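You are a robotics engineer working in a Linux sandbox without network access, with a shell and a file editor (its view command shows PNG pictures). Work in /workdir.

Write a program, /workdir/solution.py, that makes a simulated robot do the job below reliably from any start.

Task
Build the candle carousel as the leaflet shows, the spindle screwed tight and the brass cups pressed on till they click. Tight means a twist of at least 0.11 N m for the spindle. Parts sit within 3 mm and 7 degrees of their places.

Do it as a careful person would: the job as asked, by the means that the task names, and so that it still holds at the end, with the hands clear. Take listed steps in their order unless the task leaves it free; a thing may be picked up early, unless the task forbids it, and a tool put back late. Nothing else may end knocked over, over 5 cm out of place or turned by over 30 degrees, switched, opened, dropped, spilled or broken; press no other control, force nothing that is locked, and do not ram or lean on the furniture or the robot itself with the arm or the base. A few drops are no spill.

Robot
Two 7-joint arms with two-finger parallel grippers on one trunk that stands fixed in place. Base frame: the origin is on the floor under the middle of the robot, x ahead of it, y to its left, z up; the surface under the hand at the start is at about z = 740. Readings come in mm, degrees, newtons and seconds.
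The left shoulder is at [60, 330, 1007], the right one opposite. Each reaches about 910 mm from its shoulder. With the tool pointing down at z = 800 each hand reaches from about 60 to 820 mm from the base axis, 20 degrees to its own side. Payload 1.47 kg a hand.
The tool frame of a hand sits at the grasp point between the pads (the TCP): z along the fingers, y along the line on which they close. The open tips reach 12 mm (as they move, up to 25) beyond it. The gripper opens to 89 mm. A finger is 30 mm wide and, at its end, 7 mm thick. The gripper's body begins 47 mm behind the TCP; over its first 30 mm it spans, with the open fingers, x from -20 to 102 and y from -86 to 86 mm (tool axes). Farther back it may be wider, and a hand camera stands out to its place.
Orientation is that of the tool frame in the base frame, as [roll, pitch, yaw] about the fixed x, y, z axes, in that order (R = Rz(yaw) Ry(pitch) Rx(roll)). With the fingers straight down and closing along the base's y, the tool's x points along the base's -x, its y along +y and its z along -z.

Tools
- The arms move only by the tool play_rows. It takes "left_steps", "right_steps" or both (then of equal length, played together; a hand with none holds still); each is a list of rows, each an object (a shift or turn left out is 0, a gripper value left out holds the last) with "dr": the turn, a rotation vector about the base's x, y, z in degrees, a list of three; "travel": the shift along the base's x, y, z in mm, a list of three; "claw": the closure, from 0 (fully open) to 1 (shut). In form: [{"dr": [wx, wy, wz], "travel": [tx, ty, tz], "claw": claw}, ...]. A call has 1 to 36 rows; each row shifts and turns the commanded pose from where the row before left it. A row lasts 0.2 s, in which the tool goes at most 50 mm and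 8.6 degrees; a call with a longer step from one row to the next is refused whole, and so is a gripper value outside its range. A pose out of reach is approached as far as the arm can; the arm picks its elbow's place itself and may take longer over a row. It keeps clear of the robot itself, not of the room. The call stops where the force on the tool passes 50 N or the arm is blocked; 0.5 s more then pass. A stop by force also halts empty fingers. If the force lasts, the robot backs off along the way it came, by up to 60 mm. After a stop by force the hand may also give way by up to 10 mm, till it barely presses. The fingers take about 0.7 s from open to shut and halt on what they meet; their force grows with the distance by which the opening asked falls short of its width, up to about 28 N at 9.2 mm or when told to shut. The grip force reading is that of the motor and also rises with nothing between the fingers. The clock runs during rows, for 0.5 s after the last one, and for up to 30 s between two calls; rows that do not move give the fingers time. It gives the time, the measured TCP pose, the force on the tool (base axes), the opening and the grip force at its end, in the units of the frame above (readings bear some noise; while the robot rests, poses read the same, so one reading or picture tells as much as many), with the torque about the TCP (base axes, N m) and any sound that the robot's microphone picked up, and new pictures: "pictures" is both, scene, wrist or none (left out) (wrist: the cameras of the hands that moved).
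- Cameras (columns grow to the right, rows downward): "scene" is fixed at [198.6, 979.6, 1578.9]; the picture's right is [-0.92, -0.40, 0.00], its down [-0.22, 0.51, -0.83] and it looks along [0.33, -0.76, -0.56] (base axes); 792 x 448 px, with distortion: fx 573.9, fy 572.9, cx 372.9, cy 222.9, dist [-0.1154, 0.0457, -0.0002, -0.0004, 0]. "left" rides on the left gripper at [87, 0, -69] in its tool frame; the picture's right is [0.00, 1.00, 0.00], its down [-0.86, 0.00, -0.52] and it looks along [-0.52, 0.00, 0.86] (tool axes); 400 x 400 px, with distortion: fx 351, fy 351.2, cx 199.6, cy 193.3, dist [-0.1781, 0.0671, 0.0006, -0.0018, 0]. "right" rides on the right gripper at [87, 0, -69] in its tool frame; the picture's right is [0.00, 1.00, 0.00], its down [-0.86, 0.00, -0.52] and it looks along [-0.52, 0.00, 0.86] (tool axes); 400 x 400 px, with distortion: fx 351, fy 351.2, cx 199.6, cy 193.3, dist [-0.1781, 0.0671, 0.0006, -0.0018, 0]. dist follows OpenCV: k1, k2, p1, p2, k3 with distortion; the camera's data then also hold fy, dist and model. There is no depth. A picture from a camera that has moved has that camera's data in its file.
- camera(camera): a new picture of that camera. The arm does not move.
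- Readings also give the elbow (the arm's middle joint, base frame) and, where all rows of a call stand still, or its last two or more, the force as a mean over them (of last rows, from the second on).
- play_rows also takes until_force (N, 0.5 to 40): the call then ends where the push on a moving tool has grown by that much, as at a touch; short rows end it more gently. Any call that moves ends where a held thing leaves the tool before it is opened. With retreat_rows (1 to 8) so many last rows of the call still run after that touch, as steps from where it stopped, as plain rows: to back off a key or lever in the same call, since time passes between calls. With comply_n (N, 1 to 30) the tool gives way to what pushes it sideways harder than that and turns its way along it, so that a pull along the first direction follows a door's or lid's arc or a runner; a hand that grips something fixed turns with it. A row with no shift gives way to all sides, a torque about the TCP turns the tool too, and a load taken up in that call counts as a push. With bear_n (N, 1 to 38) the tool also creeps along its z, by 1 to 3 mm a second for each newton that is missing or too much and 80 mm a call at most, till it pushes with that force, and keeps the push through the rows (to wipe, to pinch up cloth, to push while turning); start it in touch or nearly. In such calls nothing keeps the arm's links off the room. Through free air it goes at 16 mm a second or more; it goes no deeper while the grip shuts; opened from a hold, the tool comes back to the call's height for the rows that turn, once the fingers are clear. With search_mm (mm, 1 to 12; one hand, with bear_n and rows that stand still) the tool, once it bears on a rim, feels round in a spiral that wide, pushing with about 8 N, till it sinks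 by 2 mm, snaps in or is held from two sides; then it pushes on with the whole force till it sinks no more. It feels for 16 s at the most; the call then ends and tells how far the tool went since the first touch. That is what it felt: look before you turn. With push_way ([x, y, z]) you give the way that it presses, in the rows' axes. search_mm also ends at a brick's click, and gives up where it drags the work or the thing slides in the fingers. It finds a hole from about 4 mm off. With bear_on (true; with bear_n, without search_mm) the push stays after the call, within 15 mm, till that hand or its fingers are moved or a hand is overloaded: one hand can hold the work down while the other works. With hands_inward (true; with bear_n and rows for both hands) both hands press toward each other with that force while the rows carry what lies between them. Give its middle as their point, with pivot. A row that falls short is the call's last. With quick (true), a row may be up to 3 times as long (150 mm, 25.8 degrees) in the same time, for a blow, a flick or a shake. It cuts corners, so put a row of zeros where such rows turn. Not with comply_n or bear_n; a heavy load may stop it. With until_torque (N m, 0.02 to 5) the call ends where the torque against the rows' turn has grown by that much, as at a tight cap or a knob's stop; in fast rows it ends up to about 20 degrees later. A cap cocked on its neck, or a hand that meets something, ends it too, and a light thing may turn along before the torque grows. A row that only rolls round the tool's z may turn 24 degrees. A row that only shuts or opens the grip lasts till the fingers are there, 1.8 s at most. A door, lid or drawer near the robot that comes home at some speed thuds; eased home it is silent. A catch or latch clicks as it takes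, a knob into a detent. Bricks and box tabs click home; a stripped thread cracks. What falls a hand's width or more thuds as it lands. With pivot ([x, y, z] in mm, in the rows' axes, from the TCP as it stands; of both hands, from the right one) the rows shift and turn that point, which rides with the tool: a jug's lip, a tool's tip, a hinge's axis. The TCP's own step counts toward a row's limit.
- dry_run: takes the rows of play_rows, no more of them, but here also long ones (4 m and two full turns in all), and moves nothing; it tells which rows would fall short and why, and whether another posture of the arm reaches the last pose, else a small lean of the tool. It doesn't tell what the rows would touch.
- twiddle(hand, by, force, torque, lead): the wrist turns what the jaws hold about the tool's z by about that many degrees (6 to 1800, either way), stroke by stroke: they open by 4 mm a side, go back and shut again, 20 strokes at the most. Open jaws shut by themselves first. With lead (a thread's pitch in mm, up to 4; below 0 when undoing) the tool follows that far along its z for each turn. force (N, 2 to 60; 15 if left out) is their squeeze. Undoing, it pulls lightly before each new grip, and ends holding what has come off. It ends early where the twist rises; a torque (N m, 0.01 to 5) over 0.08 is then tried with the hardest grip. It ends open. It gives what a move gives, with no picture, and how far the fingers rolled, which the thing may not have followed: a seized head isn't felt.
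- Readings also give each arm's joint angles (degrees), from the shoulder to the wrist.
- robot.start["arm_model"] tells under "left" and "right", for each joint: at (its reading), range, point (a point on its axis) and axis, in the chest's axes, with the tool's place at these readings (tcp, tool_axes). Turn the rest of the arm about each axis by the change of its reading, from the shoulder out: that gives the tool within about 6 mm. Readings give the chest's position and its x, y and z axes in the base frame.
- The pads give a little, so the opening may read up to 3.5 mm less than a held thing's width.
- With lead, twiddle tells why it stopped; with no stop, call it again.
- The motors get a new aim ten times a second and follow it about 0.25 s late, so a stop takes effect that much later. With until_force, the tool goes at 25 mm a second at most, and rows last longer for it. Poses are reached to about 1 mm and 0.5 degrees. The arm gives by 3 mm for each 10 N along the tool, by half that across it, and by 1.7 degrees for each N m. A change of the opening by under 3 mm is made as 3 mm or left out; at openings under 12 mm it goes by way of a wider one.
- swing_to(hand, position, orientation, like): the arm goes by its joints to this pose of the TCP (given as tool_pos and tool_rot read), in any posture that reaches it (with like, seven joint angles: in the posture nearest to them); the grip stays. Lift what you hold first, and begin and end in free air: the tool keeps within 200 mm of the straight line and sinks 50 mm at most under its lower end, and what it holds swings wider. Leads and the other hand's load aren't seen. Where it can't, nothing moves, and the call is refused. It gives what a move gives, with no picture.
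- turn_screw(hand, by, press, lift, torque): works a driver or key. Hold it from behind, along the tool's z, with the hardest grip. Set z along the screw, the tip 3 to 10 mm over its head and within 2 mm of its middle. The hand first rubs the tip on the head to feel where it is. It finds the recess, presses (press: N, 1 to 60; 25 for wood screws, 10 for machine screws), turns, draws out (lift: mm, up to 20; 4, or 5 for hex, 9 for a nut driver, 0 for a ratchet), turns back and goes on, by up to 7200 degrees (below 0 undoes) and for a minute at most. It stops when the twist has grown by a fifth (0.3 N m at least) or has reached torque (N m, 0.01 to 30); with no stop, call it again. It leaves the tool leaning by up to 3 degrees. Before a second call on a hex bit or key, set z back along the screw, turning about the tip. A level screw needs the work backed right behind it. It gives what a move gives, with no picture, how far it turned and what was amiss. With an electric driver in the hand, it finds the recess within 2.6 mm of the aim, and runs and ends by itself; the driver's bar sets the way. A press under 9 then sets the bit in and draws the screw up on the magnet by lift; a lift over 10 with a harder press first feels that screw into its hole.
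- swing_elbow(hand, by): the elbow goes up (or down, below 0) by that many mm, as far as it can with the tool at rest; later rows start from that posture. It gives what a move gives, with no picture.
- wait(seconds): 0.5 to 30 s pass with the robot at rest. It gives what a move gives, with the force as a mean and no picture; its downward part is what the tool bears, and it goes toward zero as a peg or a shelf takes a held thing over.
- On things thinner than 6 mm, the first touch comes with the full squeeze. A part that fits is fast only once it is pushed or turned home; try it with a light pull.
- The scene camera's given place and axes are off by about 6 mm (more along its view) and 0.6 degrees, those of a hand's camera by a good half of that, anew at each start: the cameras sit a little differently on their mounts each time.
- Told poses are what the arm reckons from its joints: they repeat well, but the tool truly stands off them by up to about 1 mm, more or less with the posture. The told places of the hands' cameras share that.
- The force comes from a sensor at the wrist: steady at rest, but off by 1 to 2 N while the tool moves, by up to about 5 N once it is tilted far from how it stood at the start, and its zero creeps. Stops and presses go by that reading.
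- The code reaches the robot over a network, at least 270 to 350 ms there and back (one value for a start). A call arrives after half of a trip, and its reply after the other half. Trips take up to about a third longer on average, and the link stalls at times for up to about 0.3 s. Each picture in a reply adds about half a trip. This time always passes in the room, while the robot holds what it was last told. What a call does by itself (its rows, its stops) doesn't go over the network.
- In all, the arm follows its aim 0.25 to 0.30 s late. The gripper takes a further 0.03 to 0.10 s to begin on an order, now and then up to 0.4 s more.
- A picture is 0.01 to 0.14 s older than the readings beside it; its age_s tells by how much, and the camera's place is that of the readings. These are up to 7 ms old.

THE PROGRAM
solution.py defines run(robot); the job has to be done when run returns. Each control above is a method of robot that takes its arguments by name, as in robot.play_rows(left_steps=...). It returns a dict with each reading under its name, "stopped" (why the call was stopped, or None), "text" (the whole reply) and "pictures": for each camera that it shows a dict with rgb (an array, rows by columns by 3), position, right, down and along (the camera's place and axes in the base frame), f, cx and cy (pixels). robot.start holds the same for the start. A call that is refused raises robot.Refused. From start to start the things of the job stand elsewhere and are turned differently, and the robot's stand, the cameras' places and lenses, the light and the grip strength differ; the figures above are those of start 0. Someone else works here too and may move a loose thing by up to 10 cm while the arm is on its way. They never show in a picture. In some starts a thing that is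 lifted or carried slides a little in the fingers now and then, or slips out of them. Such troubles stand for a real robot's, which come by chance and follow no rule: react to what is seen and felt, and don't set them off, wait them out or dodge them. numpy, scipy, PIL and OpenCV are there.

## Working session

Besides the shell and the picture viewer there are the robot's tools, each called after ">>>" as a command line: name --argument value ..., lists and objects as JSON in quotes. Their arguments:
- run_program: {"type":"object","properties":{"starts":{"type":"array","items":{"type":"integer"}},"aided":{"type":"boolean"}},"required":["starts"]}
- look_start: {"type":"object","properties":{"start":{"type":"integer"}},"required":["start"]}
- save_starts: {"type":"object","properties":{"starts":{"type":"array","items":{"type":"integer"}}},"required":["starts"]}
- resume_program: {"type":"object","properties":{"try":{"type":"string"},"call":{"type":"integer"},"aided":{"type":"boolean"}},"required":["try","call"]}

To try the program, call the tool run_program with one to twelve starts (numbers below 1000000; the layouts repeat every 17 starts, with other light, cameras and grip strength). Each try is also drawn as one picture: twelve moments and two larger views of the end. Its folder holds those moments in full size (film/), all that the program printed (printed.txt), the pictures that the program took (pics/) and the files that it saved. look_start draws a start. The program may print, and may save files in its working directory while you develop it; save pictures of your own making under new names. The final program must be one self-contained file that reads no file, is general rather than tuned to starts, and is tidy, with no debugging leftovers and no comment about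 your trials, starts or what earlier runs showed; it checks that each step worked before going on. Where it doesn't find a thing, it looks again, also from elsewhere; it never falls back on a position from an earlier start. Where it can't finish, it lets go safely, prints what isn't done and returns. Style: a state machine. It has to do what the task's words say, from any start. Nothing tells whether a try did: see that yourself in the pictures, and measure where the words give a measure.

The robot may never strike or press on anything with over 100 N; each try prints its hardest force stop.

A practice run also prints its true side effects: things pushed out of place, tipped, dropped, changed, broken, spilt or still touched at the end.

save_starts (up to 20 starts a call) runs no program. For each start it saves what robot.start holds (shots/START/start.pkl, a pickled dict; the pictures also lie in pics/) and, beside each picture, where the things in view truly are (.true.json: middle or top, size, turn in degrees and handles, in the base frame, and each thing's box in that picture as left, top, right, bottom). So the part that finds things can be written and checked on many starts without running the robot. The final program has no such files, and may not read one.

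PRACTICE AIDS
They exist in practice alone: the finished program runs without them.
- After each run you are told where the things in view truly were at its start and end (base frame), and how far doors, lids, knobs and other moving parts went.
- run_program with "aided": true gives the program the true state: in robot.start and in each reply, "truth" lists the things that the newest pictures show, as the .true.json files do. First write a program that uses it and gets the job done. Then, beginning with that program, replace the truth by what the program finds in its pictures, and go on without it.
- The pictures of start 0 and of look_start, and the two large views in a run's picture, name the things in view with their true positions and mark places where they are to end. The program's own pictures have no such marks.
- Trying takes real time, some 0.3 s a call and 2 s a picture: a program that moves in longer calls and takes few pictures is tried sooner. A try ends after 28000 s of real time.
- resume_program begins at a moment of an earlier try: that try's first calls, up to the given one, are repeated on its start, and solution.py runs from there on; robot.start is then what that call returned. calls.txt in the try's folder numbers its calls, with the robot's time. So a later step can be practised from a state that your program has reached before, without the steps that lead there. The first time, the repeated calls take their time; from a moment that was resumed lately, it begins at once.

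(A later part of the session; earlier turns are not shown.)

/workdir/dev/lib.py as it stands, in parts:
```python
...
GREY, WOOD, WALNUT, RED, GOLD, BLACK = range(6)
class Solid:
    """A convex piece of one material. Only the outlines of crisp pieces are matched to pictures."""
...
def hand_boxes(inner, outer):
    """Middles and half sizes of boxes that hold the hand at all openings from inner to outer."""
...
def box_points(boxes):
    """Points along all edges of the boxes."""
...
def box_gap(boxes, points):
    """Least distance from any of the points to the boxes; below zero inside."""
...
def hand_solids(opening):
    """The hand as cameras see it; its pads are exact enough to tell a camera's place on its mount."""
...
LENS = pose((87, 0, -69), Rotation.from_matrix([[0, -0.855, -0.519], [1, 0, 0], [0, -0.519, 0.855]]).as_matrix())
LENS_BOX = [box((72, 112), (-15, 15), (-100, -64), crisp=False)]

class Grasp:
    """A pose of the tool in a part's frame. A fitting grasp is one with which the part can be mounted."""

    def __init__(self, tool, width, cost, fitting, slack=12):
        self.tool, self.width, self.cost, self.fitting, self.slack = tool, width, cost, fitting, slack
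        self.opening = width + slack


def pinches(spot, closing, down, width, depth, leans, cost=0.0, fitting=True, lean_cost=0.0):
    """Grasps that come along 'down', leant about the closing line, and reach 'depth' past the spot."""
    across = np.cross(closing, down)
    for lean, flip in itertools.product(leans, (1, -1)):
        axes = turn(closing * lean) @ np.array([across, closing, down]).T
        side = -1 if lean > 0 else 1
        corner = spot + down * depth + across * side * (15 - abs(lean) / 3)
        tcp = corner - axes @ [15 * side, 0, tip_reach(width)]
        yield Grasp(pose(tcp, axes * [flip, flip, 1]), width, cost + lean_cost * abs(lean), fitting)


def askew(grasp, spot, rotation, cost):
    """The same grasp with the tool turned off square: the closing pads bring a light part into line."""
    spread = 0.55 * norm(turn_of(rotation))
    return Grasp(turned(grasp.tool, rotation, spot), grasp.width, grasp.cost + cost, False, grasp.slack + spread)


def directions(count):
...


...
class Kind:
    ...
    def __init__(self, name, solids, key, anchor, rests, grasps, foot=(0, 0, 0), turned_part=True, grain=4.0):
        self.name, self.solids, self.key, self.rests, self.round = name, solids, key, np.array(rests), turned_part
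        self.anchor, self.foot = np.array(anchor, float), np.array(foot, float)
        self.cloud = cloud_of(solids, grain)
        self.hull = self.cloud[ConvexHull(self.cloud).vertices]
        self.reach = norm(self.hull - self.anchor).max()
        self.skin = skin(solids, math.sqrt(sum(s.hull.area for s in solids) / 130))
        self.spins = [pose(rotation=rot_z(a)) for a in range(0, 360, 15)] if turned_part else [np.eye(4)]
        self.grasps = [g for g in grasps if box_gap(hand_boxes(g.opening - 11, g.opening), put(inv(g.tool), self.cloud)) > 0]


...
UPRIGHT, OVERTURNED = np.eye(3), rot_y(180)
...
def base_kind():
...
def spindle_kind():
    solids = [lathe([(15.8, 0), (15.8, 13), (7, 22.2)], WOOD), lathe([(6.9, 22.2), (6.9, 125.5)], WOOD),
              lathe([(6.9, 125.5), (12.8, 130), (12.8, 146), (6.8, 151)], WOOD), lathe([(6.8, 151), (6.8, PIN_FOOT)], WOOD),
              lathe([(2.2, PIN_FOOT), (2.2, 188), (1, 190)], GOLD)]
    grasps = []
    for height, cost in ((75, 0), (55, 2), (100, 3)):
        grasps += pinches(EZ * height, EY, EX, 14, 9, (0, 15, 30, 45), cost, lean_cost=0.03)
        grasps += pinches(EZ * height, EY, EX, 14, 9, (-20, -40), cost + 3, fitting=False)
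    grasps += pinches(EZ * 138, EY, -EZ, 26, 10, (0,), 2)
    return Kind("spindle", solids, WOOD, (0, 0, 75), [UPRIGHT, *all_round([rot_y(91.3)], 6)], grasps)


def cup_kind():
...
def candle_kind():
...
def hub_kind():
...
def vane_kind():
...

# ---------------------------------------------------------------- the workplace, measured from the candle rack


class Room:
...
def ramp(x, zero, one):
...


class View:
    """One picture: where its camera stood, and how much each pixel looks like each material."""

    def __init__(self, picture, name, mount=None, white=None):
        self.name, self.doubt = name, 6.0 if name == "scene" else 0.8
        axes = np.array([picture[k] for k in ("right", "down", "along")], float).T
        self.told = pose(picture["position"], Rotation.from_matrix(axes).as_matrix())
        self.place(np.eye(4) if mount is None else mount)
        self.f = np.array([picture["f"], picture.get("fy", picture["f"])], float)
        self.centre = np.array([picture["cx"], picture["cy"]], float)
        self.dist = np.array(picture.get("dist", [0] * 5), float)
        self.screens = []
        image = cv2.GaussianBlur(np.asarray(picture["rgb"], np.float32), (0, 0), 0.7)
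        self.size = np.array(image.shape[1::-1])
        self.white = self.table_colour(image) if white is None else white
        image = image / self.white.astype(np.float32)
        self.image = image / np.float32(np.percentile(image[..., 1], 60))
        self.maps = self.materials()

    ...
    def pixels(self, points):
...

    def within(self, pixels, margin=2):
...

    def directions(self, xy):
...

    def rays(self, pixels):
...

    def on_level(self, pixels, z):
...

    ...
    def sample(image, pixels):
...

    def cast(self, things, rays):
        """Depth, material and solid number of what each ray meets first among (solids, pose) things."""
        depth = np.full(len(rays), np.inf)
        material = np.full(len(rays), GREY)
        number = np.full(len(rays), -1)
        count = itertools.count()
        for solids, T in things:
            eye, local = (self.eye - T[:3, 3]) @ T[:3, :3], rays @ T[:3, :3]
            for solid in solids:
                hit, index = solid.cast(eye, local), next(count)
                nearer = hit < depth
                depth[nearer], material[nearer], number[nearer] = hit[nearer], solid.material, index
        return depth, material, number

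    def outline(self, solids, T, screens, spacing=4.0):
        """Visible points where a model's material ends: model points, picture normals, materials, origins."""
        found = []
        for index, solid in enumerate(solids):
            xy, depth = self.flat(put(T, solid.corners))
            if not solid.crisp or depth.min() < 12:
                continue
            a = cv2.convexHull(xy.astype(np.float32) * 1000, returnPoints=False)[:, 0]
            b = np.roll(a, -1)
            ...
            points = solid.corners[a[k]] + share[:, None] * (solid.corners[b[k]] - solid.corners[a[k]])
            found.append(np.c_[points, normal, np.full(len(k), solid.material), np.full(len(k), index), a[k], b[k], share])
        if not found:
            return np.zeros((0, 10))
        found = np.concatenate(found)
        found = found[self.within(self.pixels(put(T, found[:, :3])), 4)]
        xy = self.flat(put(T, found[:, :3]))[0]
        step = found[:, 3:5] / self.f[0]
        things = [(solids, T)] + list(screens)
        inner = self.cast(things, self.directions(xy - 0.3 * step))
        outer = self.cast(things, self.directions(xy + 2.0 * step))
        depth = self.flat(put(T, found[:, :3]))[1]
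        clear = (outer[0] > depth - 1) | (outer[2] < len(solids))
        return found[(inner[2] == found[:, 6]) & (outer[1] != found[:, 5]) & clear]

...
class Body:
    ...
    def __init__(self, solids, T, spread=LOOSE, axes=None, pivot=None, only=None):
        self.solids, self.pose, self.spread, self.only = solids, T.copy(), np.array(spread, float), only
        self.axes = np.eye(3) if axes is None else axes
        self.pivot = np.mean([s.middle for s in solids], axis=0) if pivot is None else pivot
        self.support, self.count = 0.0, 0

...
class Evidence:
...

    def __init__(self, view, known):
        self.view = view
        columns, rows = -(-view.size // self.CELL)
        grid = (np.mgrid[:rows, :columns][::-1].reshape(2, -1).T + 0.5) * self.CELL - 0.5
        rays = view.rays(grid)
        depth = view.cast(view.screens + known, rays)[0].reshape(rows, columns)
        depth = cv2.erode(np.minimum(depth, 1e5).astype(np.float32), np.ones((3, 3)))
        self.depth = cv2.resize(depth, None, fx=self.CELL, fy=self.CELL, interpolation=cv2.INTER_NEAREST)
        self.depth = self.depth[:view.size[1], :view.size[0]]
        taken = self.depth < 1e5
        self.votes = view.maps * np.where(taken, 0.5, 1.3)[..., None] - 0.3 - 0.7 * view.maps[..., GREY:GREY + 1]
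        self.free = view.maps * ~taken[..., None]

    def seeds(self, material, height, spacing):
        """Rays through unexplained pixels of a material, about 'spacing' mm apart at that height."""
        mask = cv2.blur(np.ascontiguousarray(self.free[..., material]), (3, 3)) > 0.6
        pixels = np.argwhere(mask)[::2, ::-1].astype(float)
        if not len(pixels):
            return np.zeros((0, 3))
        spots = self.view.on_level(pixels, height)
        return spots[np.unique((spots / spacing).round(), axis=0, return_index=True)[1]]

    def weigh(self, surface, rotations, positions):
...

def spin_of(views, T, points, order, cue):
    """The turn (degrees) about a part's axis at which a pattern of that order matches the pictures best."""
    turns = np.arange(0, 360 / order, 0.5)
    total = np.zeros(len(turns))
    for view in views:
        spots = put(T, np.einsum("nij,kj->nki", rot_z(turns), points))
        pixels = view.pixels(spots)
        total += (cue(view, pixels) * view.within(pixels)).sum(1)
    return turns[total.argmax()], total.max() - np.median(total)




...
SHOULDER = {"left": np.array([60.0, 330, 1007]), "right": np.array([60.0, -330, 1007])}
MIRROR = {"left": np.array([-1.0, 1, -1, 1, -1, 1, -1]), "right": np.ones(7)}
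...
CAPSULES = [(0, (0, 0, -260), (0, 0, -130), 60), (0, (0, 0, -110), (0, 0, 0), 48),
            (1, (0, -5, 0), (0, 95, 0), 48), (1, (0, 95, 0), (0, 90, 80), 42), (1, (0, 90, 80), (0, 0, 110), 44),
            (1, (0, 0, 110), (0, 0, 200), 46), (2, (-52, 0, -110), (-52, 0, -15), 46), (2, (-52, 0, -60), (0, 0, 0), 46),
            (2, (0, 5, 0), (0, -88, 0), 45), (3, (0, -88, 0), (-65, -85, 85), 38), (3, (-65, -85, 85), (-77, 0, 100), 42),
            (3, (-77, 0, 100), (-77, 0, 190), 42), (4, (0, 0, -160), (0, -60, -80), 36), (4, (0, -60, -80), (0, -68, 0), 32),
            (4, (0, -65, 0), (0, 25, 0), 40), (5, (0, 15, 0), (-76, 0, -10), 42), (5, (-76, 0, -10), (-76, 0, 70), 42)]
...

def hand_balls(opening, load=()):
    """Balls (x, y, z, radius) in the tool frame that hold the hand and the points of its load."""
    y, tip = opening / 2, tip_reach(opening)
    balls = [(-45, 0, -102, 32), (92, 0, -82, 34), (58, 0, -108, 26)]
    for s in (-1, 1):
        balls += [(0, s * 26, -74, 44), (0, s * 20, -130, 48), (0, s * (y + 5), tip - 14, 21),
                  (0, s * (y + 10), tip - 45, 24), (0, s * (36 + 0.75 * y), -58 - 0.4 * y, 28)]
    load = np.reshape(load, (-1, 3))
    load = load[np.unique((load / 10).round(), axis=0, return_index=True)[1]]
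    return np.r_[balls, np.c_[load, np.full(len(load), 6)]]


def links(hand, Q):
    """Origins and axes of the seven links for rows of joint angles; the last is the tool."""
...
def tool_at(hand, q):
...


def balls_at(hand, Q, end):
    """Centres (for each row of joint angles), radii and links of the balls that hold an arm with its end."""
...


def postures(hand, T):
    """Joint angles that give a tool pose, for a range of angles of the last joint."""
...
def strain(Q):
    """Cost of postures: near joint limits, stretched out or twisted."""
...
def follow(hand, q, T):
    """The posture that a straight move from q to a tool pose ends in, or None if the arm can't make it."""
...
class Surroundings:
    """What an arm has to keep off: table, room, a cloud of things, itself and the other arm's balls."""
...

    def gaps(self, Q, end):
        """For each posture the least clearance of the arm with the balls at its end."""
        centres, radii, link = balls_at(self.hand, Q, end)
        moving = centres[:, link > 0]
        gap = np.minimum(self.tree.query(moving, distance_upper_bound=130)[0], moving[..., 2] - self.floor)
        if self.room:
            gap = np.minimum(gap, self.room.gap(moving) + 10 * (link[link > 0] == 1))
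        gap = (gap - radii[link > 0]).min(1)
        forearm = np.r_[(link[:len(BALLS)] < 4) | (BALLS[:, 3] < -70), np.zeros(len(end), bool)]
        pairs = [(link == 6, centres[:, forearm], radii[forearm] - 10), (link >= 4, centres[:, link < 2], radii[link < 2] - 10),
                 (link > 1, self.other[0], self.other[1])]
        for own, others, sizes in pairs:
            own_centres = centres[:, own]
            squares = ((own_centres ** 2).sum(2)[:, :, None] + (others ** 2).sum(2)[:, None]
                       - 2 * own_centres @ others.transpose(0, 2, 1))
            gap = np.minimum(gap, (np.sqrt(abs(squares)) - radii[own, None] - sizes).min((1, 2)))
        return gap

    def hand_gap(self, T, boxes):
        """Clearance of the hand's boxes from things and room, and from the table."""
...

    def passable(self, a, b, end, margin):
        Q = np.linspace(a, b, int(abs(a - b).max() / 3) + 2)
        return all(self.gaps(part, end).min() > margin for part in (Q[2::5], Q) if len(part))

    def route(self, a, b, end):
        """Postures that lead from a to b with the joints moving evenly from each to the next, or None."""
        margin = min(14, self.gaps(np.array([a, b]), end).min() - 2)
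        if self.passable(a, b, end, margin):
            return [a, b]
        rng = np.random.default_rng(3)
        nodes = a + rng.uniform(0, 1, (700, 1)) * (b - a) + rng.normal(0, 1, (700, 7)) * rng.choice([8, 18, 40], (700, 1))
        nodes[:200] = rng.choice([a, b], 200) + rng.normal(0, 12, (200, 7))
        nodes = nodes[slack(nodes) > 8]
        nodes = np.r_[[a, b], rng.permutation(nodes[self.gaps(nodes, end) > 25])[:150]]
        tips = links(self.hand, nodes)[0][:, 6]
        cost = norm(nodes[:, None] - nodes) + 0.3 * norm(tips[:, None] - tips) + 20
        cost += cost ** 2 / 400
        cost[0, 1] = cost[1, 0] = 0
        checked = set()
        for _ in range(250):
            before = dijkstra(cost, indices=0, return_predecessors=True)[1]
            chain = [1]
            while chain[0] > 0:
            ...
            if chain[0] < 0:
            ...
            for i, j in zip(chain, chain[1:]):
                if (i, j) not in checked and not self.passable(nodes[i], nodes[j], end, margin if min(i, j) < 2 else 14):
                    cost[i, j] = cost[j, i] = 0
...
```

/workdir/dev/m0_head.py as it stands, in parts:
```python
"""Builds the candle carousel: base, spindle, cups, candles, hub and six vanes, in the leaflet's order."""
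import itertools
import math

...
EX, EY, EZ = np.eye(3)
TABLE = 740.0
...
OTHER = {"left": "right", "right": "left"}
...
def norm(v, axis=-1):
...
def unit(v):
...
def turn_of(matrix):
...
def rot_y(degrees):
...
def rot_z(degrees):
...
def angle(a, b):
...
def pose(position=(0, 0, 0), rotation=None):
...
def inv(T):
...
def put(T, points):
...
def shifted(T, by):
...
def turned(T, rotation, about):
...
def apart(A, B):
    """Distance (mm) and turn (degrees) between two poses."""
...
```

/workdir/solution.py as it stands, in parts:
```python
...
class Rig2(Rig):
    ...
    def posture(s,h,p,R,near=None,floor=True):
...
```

View /workdir/view/a.png

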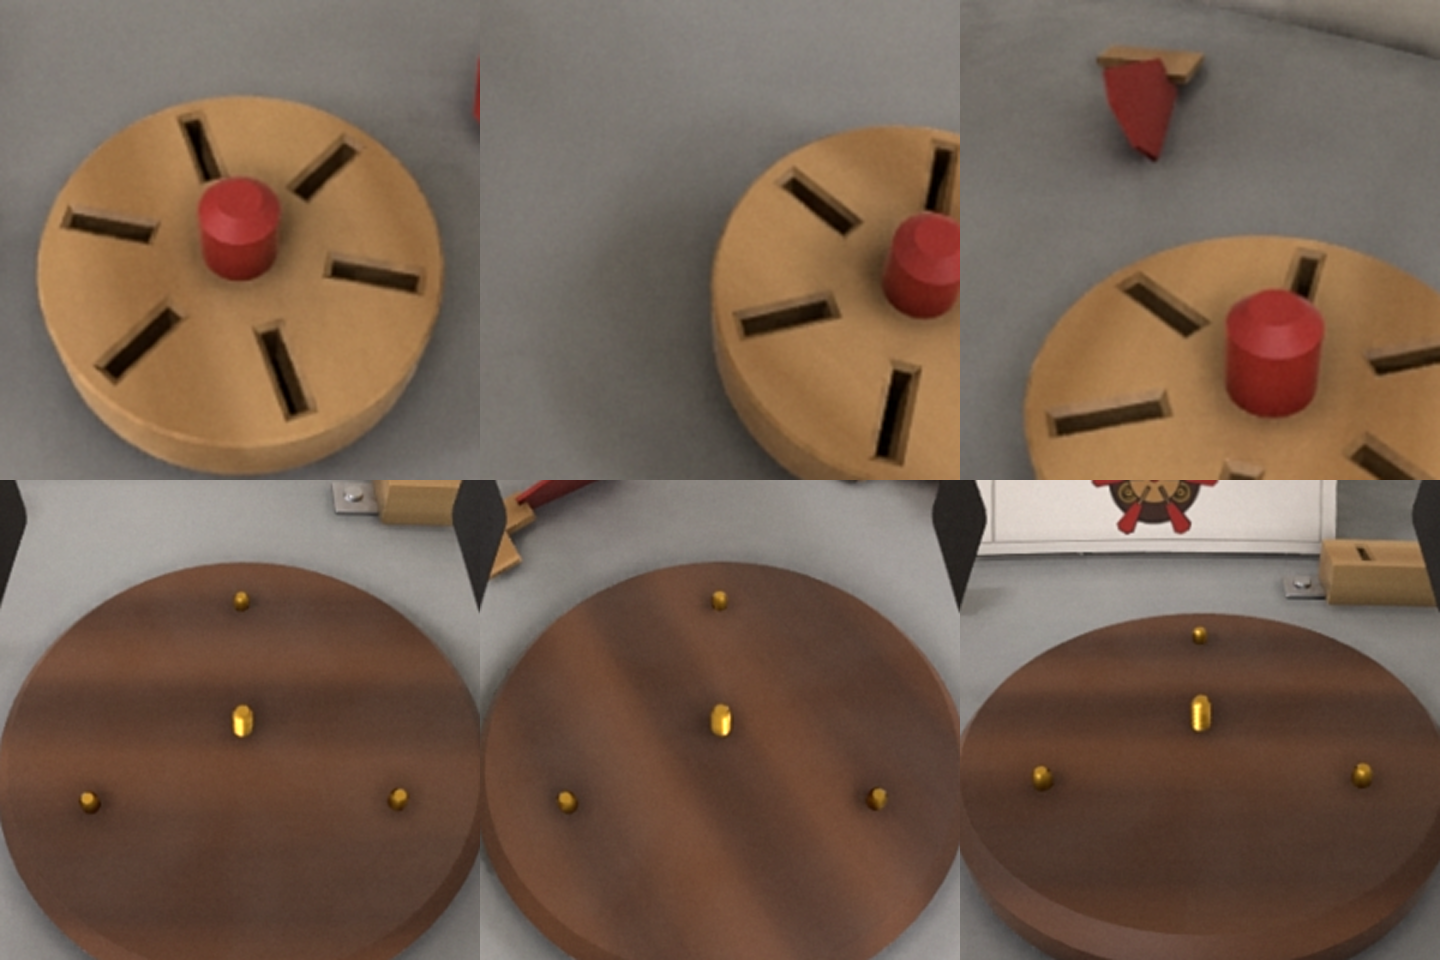

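```bash
cd /workdir/dev; python3 - <<'E'
import re
s=open('m0_head.py').read()
s=s.replace('import itertools\n','import heapq\nimport itertools\n')
open('m0_head.py','w').write(s)

s=open('m1a_solid.py').read()
s+='''

def cast(eye, shapes, rays):
    """Depth, material and solid number of what each ray meets first among (solids, pose) shapes."""
    depth = np.full(len(rays), np.inf)
    material = np.full(len(rays), GREY)
    number = np.full(len(rays), -1)
    if not len(rays):
        return depth, material, number
    count, ahead = itertools.count(), unit(unit(rays).mean(0))
    widest = angle(rays, ahead).max()
    for solids, T in shapes:
        origin, local = (eye - T[:3, 3]) @ T[:3, :3], rays @ T[:3, :3]
        sights = np.array([solid.middle for solid in solids]) - origin
        sizes = np.array([solid.radius for solid in solids]) / norm(sights)
        in_sight = (sizes >= 1) | (angle(sights, ahead @ T[:3, :3]) < widest + np.degrees(np.arcsin(np.minimum(sizes, 1))))
        for solid, wanted, index in zip(solids, in_sight, count):
            if wanted:
                hit = solid.cast(origin, local)
                nearer = hit < depth
                depth[nearer], material[nearer], number[nearer] = hit[nearer], solid.material, index
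    return depth, material, number
'''
open('m1a_solid.py','w').write(s)

s=open('m2_view.py').read()
a=s.index('    def cast(self, things, rays):'); b=s.index('    def outline(')
s=s[:a]+'''    def shows(self, points, screens):
        """Which of the points lie in the picture with nothing in front of them."""
        flat = points.reshape(-1, 3)
        clear = cast(self.eye, self.screens + screens, flat - self.eye)[0] > 1
        return (clear & self.within(self.pixels(flat))).reshape(points.shape[:-1])

'''+s[b:]
s=s.replace("things = [(solids, T)] + list(screens)","shapes = [(solids, T)] + list(screens)").replace("self.cast(things,","cast(self.eye, shapes,")
s=s.replace('''    def __init__(self, picture, name, mount=None, white=None):
        self.name, self.doubt = name, 6.0 if name == "scene" else 0.8
''','''    def __init__(self, picture, name, screens, doubt, mount=None, white=None):
        self.name, self.screens, self.doubt = name, screens, doubt
''').replace("        self.screens = []\n","")
open('m2_view.py','w').write(s)

s=open('m2b_fit.py').read()
a=s.index('    def __init__(self, view, known):'); b=s.index('    def seeds(')
s=s[:a]+'''    def __init__(self, view, known):
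        self.view, self.cells = view, -(-view.size // self.CELL)[::-1]
        self.rays = view.rays((np.indices(self.cells)[::-1].reshape(2, -1).T + 0.5) * self.CELL - 0.5)
        self.depth = np.full(view.size[::-1], 1e5, np.float32)
        self.explain(view.screens + known)

    def explain(self, shapes):
        depth = np.minimum(cast(self.view.eye, shapes, self.rays)[0], 1e5).astype(np.float32).reshape(self.cells)
        depth = cv2.resize(cv2.erode(depth, np.ones((3, 3))), None, fx=self.CELL, fy=self.CELL, interpolation=cv2.INTER_NEAREST)
        self.depth = np.minimum(self.depth, depth[:self.view.size[1], :self.view.size[0]])
        taken, maps = (self.depth < 1e5)[..., None], self.view.maps
        self.votes = maps * np.where(taken, 0.5, 1.3).astype(np.float32) - 0.3 - 0.7 * maps[..., GREY:GREY + 1]
        self.free = maps * ~taken

'''+s[b:]
s=s.replace('''        spots = self.view.on_level(pixels, height)
        return spots[''','''        spots = self.view.on_level(pixels, height)
        spots = spots[norm(spots - self.view.eye) < 1600]
        return spots[''')
s=s.replace("self.support, self.count = 0.0, 0","self.support, self.count, self.match = 0.0, 0, 0.0")
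a=s.index('def spin_of(')
s=s[:a]+'''def stud_cue(view, pixels):
    return view.sample(np.ascontiguousarray(view.maps[..., GOLD]), pixels)


def slot_cue(view, pixels):
    light = view.sample(np.ascontiguousarray(view.image[..., 0]), pixels)
    return ramp(light / np.percentile(light, 70), 0.75, 0.5)


def spin_of(views, screens, T, marks, span, cue):
    """The turn (degrees, within +-span) about a part's axis at which its marks show best, or None."""
    turns = np.arange(-span, span + 0.1, 0.5)
    spots = put(T, np.einsum("nij,kj->nki", rot_z(turns), marks))
    total, count = np.zeros((2, len(turns)))
    for view in views:
        shown = view.shows(spots, screens)
        if shown.any():
            cues = np.zeros(shown.shape)
            cues[shown] = cue(view, view.pixels(spots[shown]))
            total, count = total + cues.sum(1), count + shown.sum(1)
    mean = total / (count + 4)
    peak = np.maximum(mean - 0.6 * mean.max(), 0) * (abs(turns - turns[mean.argmax()]) < 8)
    return turns @ peak / peak.sum() if mean.max() > np.median(mean) + 0.2 else None
'''
open('m2b_fit.py','w').write(s)

s=open('m1b_parts.py').read()
a=s.index('class Grasp:'); b=s.index('def pinches(')
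s=s[:a]+'''class Grasp:
    """A pose of the tool in a part's frame. A fitting grasp is one with which the part can be mounted."""

    def __init__(self, tool, width, cost, fitting, play=12):
        self.tool, self.in_hand, self.width, self.cost, self.fitting = tool, inv(tool), width, cost, fitting
        self.opening = width + play
        self.boxes = hand_boxes(width, self.opening)


'''+s[b:]
s=s.replace('''    spread = 0.55 * norm(turn_of(rotation))
    return Grasp(turned(grasp.tool, rotation, spot), grasp.width, grasp.cost + cost, False, grasp.slack + spread)
''','''    other = Grasp(turned(grasp.tool, rotation, spot), grasp.width, grasp.cost + cost, False, 12 + 0.55 * norm(turn_of(rotation)))
    other.in_hand = grasp.in_hand
    return other
''')
s=s.replace("self.spins = [pose(rotation=rot_z(a)) for a in range(0, 360, 15)]","self.spins = [pose(rotation=rot_z(a)) for a in range(0, 360, 20)]")
s=s.replace('''        grasps += pinches(EZ * height, EY, EX, 14, 9, (0, 15, 30, 45), cost, lean_cost=0.03)
        grasps += pinches(EZ * height, EY, EX, 14, 9, (-20, -40), cost + 3, fitting=False)
    grasps += pinches(EZ * 138, EY, -EZ, 26, 10, (0,), 2)
''','''        grasps += pinches(EZ * height, EY, EX, 14, 9, (0, 20, -20, 40, -40), cost, False, 0.05)
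    grasps += pinches(EZ * 138, EY, -EZ, 26, 10, (0,))
''').replace("((75, 0), (55, 2), (100, 3))","((65, 0), (45, 2), (85, 3))")
open('m1b_parts.py','w').write(s)

s=open('m3_arm.py').read()
s=s.replace('''

def hand_balls(''','''
LINK_SOLIDS = {hand: [[Solid((np.array([a, b])[:, None] + radius * directions(14)).reshape(-1, 3) * [1, MIRROR[hand][0], 1], GREY, False)
                       for link, a, b, radius in CAPSULES if link == k] for k in range(6)] for hand in HANDS}
NO_END = np.zeros((0, 4))


def hand_balls(''',1)
s=s.replace('''    def gaps(self, Q, end):
        """For each posture the least clearance of the arm with the balls at its end."""''','''    def gaps(self, Q, end, floor=TABLE):
        """For each posture the least clearance of the arm with the balls at its end."""''').replace("moving[..., 2] - self.floor)","moving[..., 2] - floor)")
s=s.replace('''            gap = np.minimum(gap, (np.sqrt(abs(squares)) - radii[own, None] - sizes).min((1, 2)))''','''            gap = np.minimum(gap, (np.sqrt(abs(squares)) - radii[own, None] - sizes).min((1, 2), initial=999))''')
s=s.replace('''    def passable(self, a, b, end, margin):''','''    def free_air(self, q, end):
        """The nearest posture above q from which the arm can swing freely, or None."""
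        T, least = tool_at(self.hand, q), min(self.gaps(q, end)[0] - 6, 2)
        for slant in (EZ, unit(EZ + 0.6 * unit([430 - T[0, 3], -T[1, 3], 0]))):
            raised = q
            for lift in range(15, 230, 15):
                if raised is None or self.gaps(raised, end)[0] < least:
                    break
                if self.gaps(raised, end, self.floor)[0] > 12:
                    return raised
                raised = follow(self.hand, raised, shifted(T, lift * slant))
        return None

    def passable(self, a, b, end, margin):''')
s=s.replace("self.gaps(part, end).min() > margin","self.gaps(part, end, self.floor).min() > margin").replace("margin = min(14, self.gaps(np.array([a, b]), end).min() - 2)","margin = min(22, self.gaps(np.array([a, b]), end, self.floor).min() - 3)").replace("nodes[self.gaps(nodes, end) > 25]","nodes[self.gaps(nodes, end, self.floor) > 28]").replace("else 14):","else 20):")
s=s.replace("cost[0, 1] = cost[1, 0] = 0\n","cost[0, 1] = cost[1, 0] = 0\n")
open('m3_arm.py','w').write(s)
E
cat > m4_cell.py <<'E'
# ---------------------------------------------------------------- the robot among the things

PARKED = {"left": np.array([-20.0, -38, 0, 132, 0, 86, 0]), "right": np.array([-6.0, -44, 3, 131, 2, 92, 0])}


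class Trouble(Exception):
    """A step did not go as it should."""


class Thing:
    """One part: loose, held in a hand, or mounted on a host."""

    def __init__(self, kind, T):
        self.kind, self.pose, self.failures = kind, T, 0
        self.hand = self.grasp = self.in_hand = self.rest = self.host = self.offset = None

    @property
    def loose(self):
        return not self.hand and not self.host

    @property
    def spot(self):
        return put(self.pose, self.kind.anchor)

    @property
    def cloud(self):
        return put(self.pose, self.kind.cloud)


class Cell:
    """The robot's controls and readings, with what it knows of the room and the things in it."""

    def __init__(self, robot):
        self.robot, self.reading = robot, dict(robot.start)
        self.room, self.things, self.floor = None, [], TABLE + 170
        self.mounts, self.doubt, self.whites = {hand: np.eye(4) for hand in HANDS}, 5.0, {}

    def call(self, control, **arguments):
        try:
            reply = getattr(self.robot, control)(**arguments)
        except self.robot.Refused as refusal:
            raise Trouble(f"{control} was refused: {refusal}") from refusal
        self.reading.update(reply)
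        self.update_poses()
        return reply

    def update_poses(self):
        for thing in self.things:
            if thing.hand:
                thing.pose = self.tool(thing.hand) @ thing.in_hand
            elif thing.host:
                thing.pose = thing.host.pose @ thing.offset

    def tool(self, hand):
        axes = Rotation.from_euler("xyz", self.reading[hand + "_tool_rot"], degrees=True).as_matrix()
        return pose(self.reading[hand + "_tool_pos"], axes)

    def joints(self, hand):
        return np.array(self.reading[hand + "_joint angles"], float)

    def opening(self, hand):
        return max(0.0, self.reading[hand + "_opening"])

    def force(self, hand):
        return np.array(self.reading[hand + "_contact_force"], float)

    def load(self, hand):
        return next((thing for thing in self.things if thing.hand == hand), None)

    def all_of(self, kind):
        return [thing for thing in self.things if thing.kind is kind]

    def end(self, hand):
        load = self.load(hand)
        return hand_balls(self.opening(hand), put(load.in_hand, load.kind.cloud) if load else ())

    def surroundings(self, hand, without=(), parked=False):
        """The obstacles of an arm, with the other arm as it stands or as it would stand parked."""
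        other = OTHER[hand]
        clouds = [thing.cloud for thing in self.things if not thing.hand and thing not in without]
        cloud = np.concatenate(clouds + [self.room.cloud if self.room else np.zeros((1, 3))])
        balls = balls_at(other, PARKED[other], hand_balls(89)) if parked else balls_at(other, self.joints(other), self.end(other))
        return Surroundings(hand, self.room, cloud, balls, self.floor)

    def shapes(self, without=()):
        return [(t.kind.solids, t.pose) for t in self.things if t not in without] + (self.room.screens() if self.room else [])

    def arm_shapes(self, hand):
        origins, axes = links(hand, self.joints(hand))
        shapes = [(solids, pose(origins[0, k], axes[0, k])) for k, solids in enumerate(LINK_SOLIDS[hand])]
        return shapes + [(hand_solids(self.opening(hand)) + LENS_BOX, self.tool(hand))]

    def view_of(self, camera, picture):
        screens = [shape for hand in HANDS if hand != camera for shape in self.arm_shapes(hand)]
        if camera in HANDS:
            screens.append((hand_solids(self.opening(camera)), self.tool(camera)))
        doubt = self.doubt if camera in HANDS else 7.0
        return View(picture, camera, screens, doubt, self.mounts.get(camera), self.whites.get(camera))

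    def look(self, camera):
        return self.view_of(camera, self.call("camera", camera=camera)["pictures"][camera])

    def play(self, hand, rows, **options):
        """Play rows with one hand; returns why it stopped early, or None."""
        for start in range(0, len(rows), 36):
            stop = self.call("play_rows", **{hand + "_steps": rows[start:start + 36]}, **options)["stopped"]
            if stop:
                return stop
        return None

    def glide(self, hand, T, pace=25.0, **options):
        """Straight move to a tool pose at 'pace' mm a row; returns why it stopped early, or None."""
        now = self.tool(hand)
        shift, spin = T[:3, 3] - now[:3, 3], turn_of(T[:3, :3] @ now[:3, :3].T)
        count = math.ceil(max(norm(shift) / pace, norm(spin) / 5, 1))
        return self.play(hand, [{"travel": (shift / count).tolist(), "dr": (spin / count).tolist()}] * count, **options)

    def move(self, hand, T, pace=25.0, within=2.0, **options):
        """Straight move that has to arrive."""
        for _ in range(4):
            distance, twist = apart(T, self.tool(hand))
            if distance < within and twist < within:
                return
            stop = self.glide(hand, T, pace, **options)
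            if stop:
                raise Trouble(f"the {hand} hand was stopped: {stop}")
        if apart(T, self.tool(hand))[0] > within + 1.5:
            raise Trouble(f"the {hand} hand falls short of its aim")

    def set_opening(self, hand, opening):
        if opening == 0 or abs(opening - self.opening(hand)) > 2:
            self.play(hand, [{"claw": float(np.clip(1 - opening / 89, 0, 1))}])

    def swing(self, hand, q):
        T = tool_at(hand, q)
        orientation = Rotation.from_matrix(T[:3, :3]).as_euler("xyz", degrees=True)
        stop = self.call("swing_to", hand=hand, position=T[:3, 3].tolist(), orientation=orientation.tolist(), like=q.tolist())["stopped"]
        if stop:
            raise Trouble(f"the {hand} arm was stopped: {stop}")

    def go(self, hand, q, make_way=True):
        """Rise into free air, swing over and come down into a posture. The other arm is parked if need be."""
        end, around = self.end(hand), self.surroundings(hand)
        start, goal = around.free_air(self.joints(hand), end), around.free_air(q, end)
        route = None if start is None or goal is None else around.route(start, goal, end)
        if not route:
            if not make_way:
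                raise Trouble(f"no free way for the {hand} arm")
            self.go(OTHER[hand], PARKED[OTHER[hand]], False)
            return self.go(hand, q, False)
        self.move(hand, tool_at(hand, start))
        for a, b in zip(route, route[1:]):
            pieces = math.ceil(max(abs(b - a)[:6].max() / 70, abs(b - a)[6] / 150, 0.01))
            for between in np.linspace(a, b, pieces + 1)[1:]:
                self.swing(hand, between)
        return self.move(hand, tool_at(hand, q))

    def park(self, hand):
        if abs(self.joints(hand) - PARKED[hand]).max() > 12:
            self.go(hand, PARKED[hand])
E
cat > m5_plan.py <<'E'
# ---------------------------------------------------------------- choosing grasps and viewpoints

DRAW_BACK = 55


def drawn_back(T, by=DRAW_BACK):
    return T @ pose((0, 0, -by))


class Stance:
    """A hand at a part: the tool's pose, and the postures there and drawn back along the fingers."""

    def __init__(self, cost, hand, q, back=None, grasp=None, part=None):
        self.cost, self.hand, self.q, self.back, self.grasp, self.part = cost, hand, q, back, grasp, part
        self.tool, self.onward = tool_at(hand, q), None


def best_first(trials):
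    """Each trial yields rising costs and, if it succeeds, a Stance at last. Yields the stances, cheapest first."""
    heap = [(0, k, trial) for k, trial in enumerate(trials)]
    while heap:
        _, k, trial = heapq.heappop(heap)
        if isinstance(trial, Stance):
            yield trial
            continue
        step = next(trial, None)
        if step is not None:
            heapq.heappush(heap, (step.cost, k, step) if isinstance(step, Stance) else (step, k, trial))


def best(trials):
    return next(best_first(trials), None)


def good_postures(around, Q, end, near=None, floor=TABLE):
    """The few best of some postures that keep clear, with their costs."""
    Q = Q[::len(Q) // 70 + 1]
    gaps = around.gaps(Q, end, floor)
    costs = strain(Q) + 0.015 * np.maximum(0, 45 - gaps) ** 2
    if near is not None:
        costs += 0.02 * abs(Q - near).sum(1)
    return [(costs[k], Q[k]) for k in np.argsort(costs) if gaps[k] > 13][:9:3]


def stance_trial(around, kind, grasp, part, tool, cost, near=None):
    """Can the hand stand so at a part, draw back from there empty, and rise from there loaded?"""
    yield cost
    Q = postures(around.hand, tool)
    if not len(Q):
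        return
    yield cost + strain(Q).min()
    least = np.inf
    for T in [drawn_back(tool, d) for d in (0, 18, 36, DRAW_BACK)] + [shifted(tool, EZ * h) for h in (20, 45)]:
        gap, above = around.hand_gap(T, grasp.boxes)
        least = min(least, gap)
        if gap < 2 or above < 1.2:
            return
    cost += 0.2 * max(0, 12 - least) ** 2
    yield cost + strain(Q).min()
    empty, loaded = hand_balls(grasp.opening), hand_balls(grasp.width, put(inv(tool) @ part, kind.cloud))
    for extra, q in good_postures(around, Q, NO_END, near):
        yield cost + extra
        back = follow(around.hand, q, drawn_back(tool))
        if back is not None and around.free_air(back, empty) is not None and around.free_air(q, loaded) is not None:
            yield Stance(cost + extra, around.hand, q, back, grasp, part)
            return


class Planner:
    """Plans how one part gets from where it is to one of its goals (poses)."""

    def __init__(self, cell, thing, goals):
        self.cell, self.thing, self.kind, self.goals = cell, thing, thing.kind, goals
        self.around = {hand: cell.surroundings(hand, [thing], parked=True) for hand in HANDS}
        self.known = {}

    def once(self, key, work):
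        if key not in self.known:
            self.known[key] = work()
        return self.known[key]

    def placing(self, hand, grasp, in_hand, goals, near=None):
        """The best stance in which the held part lies at one of the goals, given as (cost, pose)."""
        parts = ((cost, goal @ spin) for cost, goal in goals for spin in self.kind.spins)
        return best(stance_trial(self.around[hand], self.kind, grasp, part, part @ inv(in_hand), cost, near) for cost, part in parts)

    def fitting(self, hand, grasp):
        return grasp.fitting and self.once((hand, grasp), lambda: self.placing(hand, grasp, grasp.in_hand, self.goals))

    def takers(self, giver, grasp, in_hand):
        """Fitting grasps that the other hand can take meanwhile: (cost, grasp, its tool in the giver's tool frame)."""
        own, offers = box_points(grasp.boxes), []
        for other in self.kind.grasps:
            fitting = self.fitting(OTHER[giver], other)
            for spin in self.kind.spins[::2] if fitting else ():
                T = in_hand @ spin @ other.tool
                gap = np.inf
                for A in (T, drawn_back(T, 25), shifted(T, EZ * 25)):
                    gap = min(gap, box_gap(other.boxes, put(inv(A), own))) if gap > 8 else gap
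                if gap > 8:
                    offers.append((other.cost + fitting.cost + 0.1 * max(0, 25 - gap) ** 2, other, T))
        return sorted(offers, key=lambda offer: offer[0])

    def free_spots(self, hand):
        """Places on the table with room for the part, as (cost, point); handy ones are cheapest."""
        grid = np.mgrid[320:640:30, -400:400:30, TABLE:TABLE + 1].reshape(3, -1).T
        room = np.minimum(cKDTree(self.around[hand].cloud[:, :2]).query(grid[:, :2])[0], self.cell.room.gap(grid + EZ * 20))
        room -= self.kind.reach
        costs = 0.04 * norm(grid[:, :2] - [430, 0.4 * SHOULDER[hand][1]]) + 0.01 * np.maximum(0, 90 - room) ** 2
        return [(costs[k], grid[k]) for k in np.argsort(costs) if room[k] > 12]

    def resting(self, hand, grasp, in_hand, attitude):
        """The best stance for laying the part down in that attitude, turned any way."""
        height = -(self.kind.hull @ attitude[2]).min()
        middle = attitude @ self.kind.anchor * [1, 1, 0]
        spins = [rot_z(a) for a in range(0, 360, 30)]
        parts = [(cost, pose(spot + EZ * height - spin @ middle, spin @ attitude))
                 for cost, spot in self.free_spots(hand)[:24:4] for spin in spins]
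        return best(stance_trial(self.around[hand], self.kind, grasp, part, part @ inv(in_hand), cost) for cost, part in parts)

    def onward(self, hand, grasp):
        """The cost of going on from a grasp: to the goal, by the other hand, or by way of the table."""
        fitting = self.fitting(hand, grasp)
        if fitting:
            return fitting.cost
        takers = self.takers(hand, grasp, grasp.in_hand)
        if takers:
            return 15 + takers[0][0]
        if self.kind.stands and self.resting(hand, grasp, grasp.in_hand, UPRIGHT):
            return 50
        return None

    def pick_trial(self, hand, grasp, spin, penalty):
        part = self.thing.pose @ spin
        for step in stance_trial(self.around[hand], self.kind, grasp, part, part @ grasp.tool, grasp.cost + penalty):
            if not isinstance(step, Stance):
                yield step
                continue
            yield step.cost
            onward = self.once(("onward", hand, grasp.in_hand.tobytes(), grasp.opening), lambda: self.onward(hand, grasp))
            if onward is not None:
                step.cost += onward
                yield step

    def pick(self, failed):
        """The best stance for picking the part up; grasps that failed on it before cost more."""
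        stances = best_first(self.pick_trial(hand, grasp, spin, 15 * failed.count(grasp))
                             for hand in HANDS for grasp in self.kind.grasps for spin in self.kind.spins)
        return next(stances, None)

    def meeting_trial(self, giver, cost, tool, grasp, relative):
        taker, other = OTHER[giver], tool @ relative
        yield cost
        Q, P = postures(giver, tool), postures(taker, other)
        if not len(Q) or not len(P):
            return
        yield cost + strain(Q).min() + strain(P).min()
        giving, taking = self.around[giver], self.around[taker]
        for extra, q in good_postures(giving, Q, self.cell.end(giver), floor=giving.floor)[:1]:
            beside = taking.beside(balls_at(giver, q, hand_balls(self.thing.grasp.opening)))
            for more, p in good_postures(beside, P, NO_END):
                back, away = follow(taker, p, drawn_back(other)), follow(giver, q, drawn_back(tool))
                if back is None or away is None:
                    continue
                empty = hand_balls(grasp.opening)
                if min(beside.gaps(back, empty, taking.floor)[0], taking.gaps(p, empty, taking.floor)[0]) > 13:
                    stance = Stance(cost + extra + more, giver, q, away)
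                    stance.onward = Stance(0, taker, p, back, grasp)
                    yield stance
                    return

    def meeting(self):
        """The giver's stance for a handover low over a free part of the table; 'onward' is the taker's."""
        giver, rng, trials = self.thing.hand, np.random.default_rng(4), []
        takers = self.takers(giver, self.thing.grasp, self.thing.in_hand)[:12]
        spots = self.free_spots(giver)[:40]
        if not takers or not spots:
            return None
        inward = unit([0.35, -0.6 * np.sign(SHOULDER[giver][1]), -0.7])
        for axes in Rotation.random(2500, random_state=4).as_matrix():
            cost, grasp, relative = takers[rng.integers(len(takers))]
            lean = angle(axes[:, 2], inward), angle(axes @ relative[:3, 2], inward * [1, -1, 1])
            if max(lean) < 75:
                price, spot = spots[rng.integers(len(spots))]
                height = rng.uniform(110, 260)
                tool = pose(spot + EZ * height - axes @ relative[:3, 3] / 2, axes)
                trials.append(self.meeting_trial(giver, cost + 0.3 * price + 0.04 * height + 0.08 * sum(lean), tool, grasp, relative))
        return best(trials)


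def viewpoint(cell, hand, marks, ranges, elevations, wish=None, ignore=(), parked=False):
    """The best stance from which a hand's camera sees the marks; 'wish' prices each line of sight."""
    marks = np.reshape(marks, (-1, 3))
    around, end, near = cell.surroundings(hand, parked=parked), cell.end(hand), cell.joints(hand)
    screens = cell.shapes(ignore) + ([] if parked else cell.arm_shapes(OTHER[hand]))

    def trial(cost, distance, elevation, azimuth, roll):
        axes = rot_z(azimuth) @ rot_y(90 + elevation) @ rot_z(90 + roll)
        eye = marks.mean(0) - axes[:, 2] * distance
        cost += wish(axes[:, 2]) if wish else 0
        yield cost
        Q = postures(hand, pose(eye, axes) @ inv(LENS))
        if len(Q):
            yield cost + strain(Q).min()
            cost += 60 * (cast(eye, screens, marks - eye)[0] < 1).mean()
            yield cost + strain(Q).min()
            for extra, q in good_postures(around, Q, end, near, cell.floor)[:1]:
                yield Stance(cost + extra, hand, q)

    choices = itertools.product(enumerate(ranges), enumerate(elevations), range(0, 360, 20), (0, 60, -60, 120, -120, 180))
    return best(trial(5 * i + 3 * j + 0.02 * abs(roll), distance, elevation, azimuth, roll)
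                for (i, distance), (j, elevation), azimuth, roll in choices)
E
python3 - <<'E'
s=open('/workdir/dev/m3_arm.py').read()
s=s.replace('''    def gaps(self, Q, end, floor=TABLE):''','''    def beside(self, other):
        """The same surroundings with the other arm elsewhere."""
        around = copy.copy(self)
        around.other = other
        return around

    def gaps(self, Q, end, floor=TABLE):''')
open('/workdir/dev/m3_arm.py','w').write(s)
s=open('/workdir/dev/m0_head.py').read()
s=s.replace('import heapq\n','import copy\nimport heapq\n')
open('/workdir/dev/m0_head.py','w').write(s)
s=open('/workdir/dev/m1b_parts.py').read()
s=s.replace('''        self.anchor, self.foot = np.array(anchor, float), np.array(foot, float)
''','''        self.anchor, self.foot = np.array(anchor, float), np.array(foot, float)
        self.stands = name in ("base", "cup", "hub")
''')
s=s.replace('''

# ---------------------------------------------------------------- the workplace''','''

BASE, SPINDLE, CUP, CANDLE, HUB, VANE = base_kind(), spindle_kind(), cup_kind(), candle_kind(), hub_kind(), vane_kind()
KIT = {BASE: 1, CANDLE: 3, HUB: 1, VANE: 6, SPINDLE: 1, CUP: 3}


# ---------------------------------------------------------------- the workplace''')
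open('/workdir/dev/m1b_parts.py','w').write(s)
E
```

```text
(no output)
```

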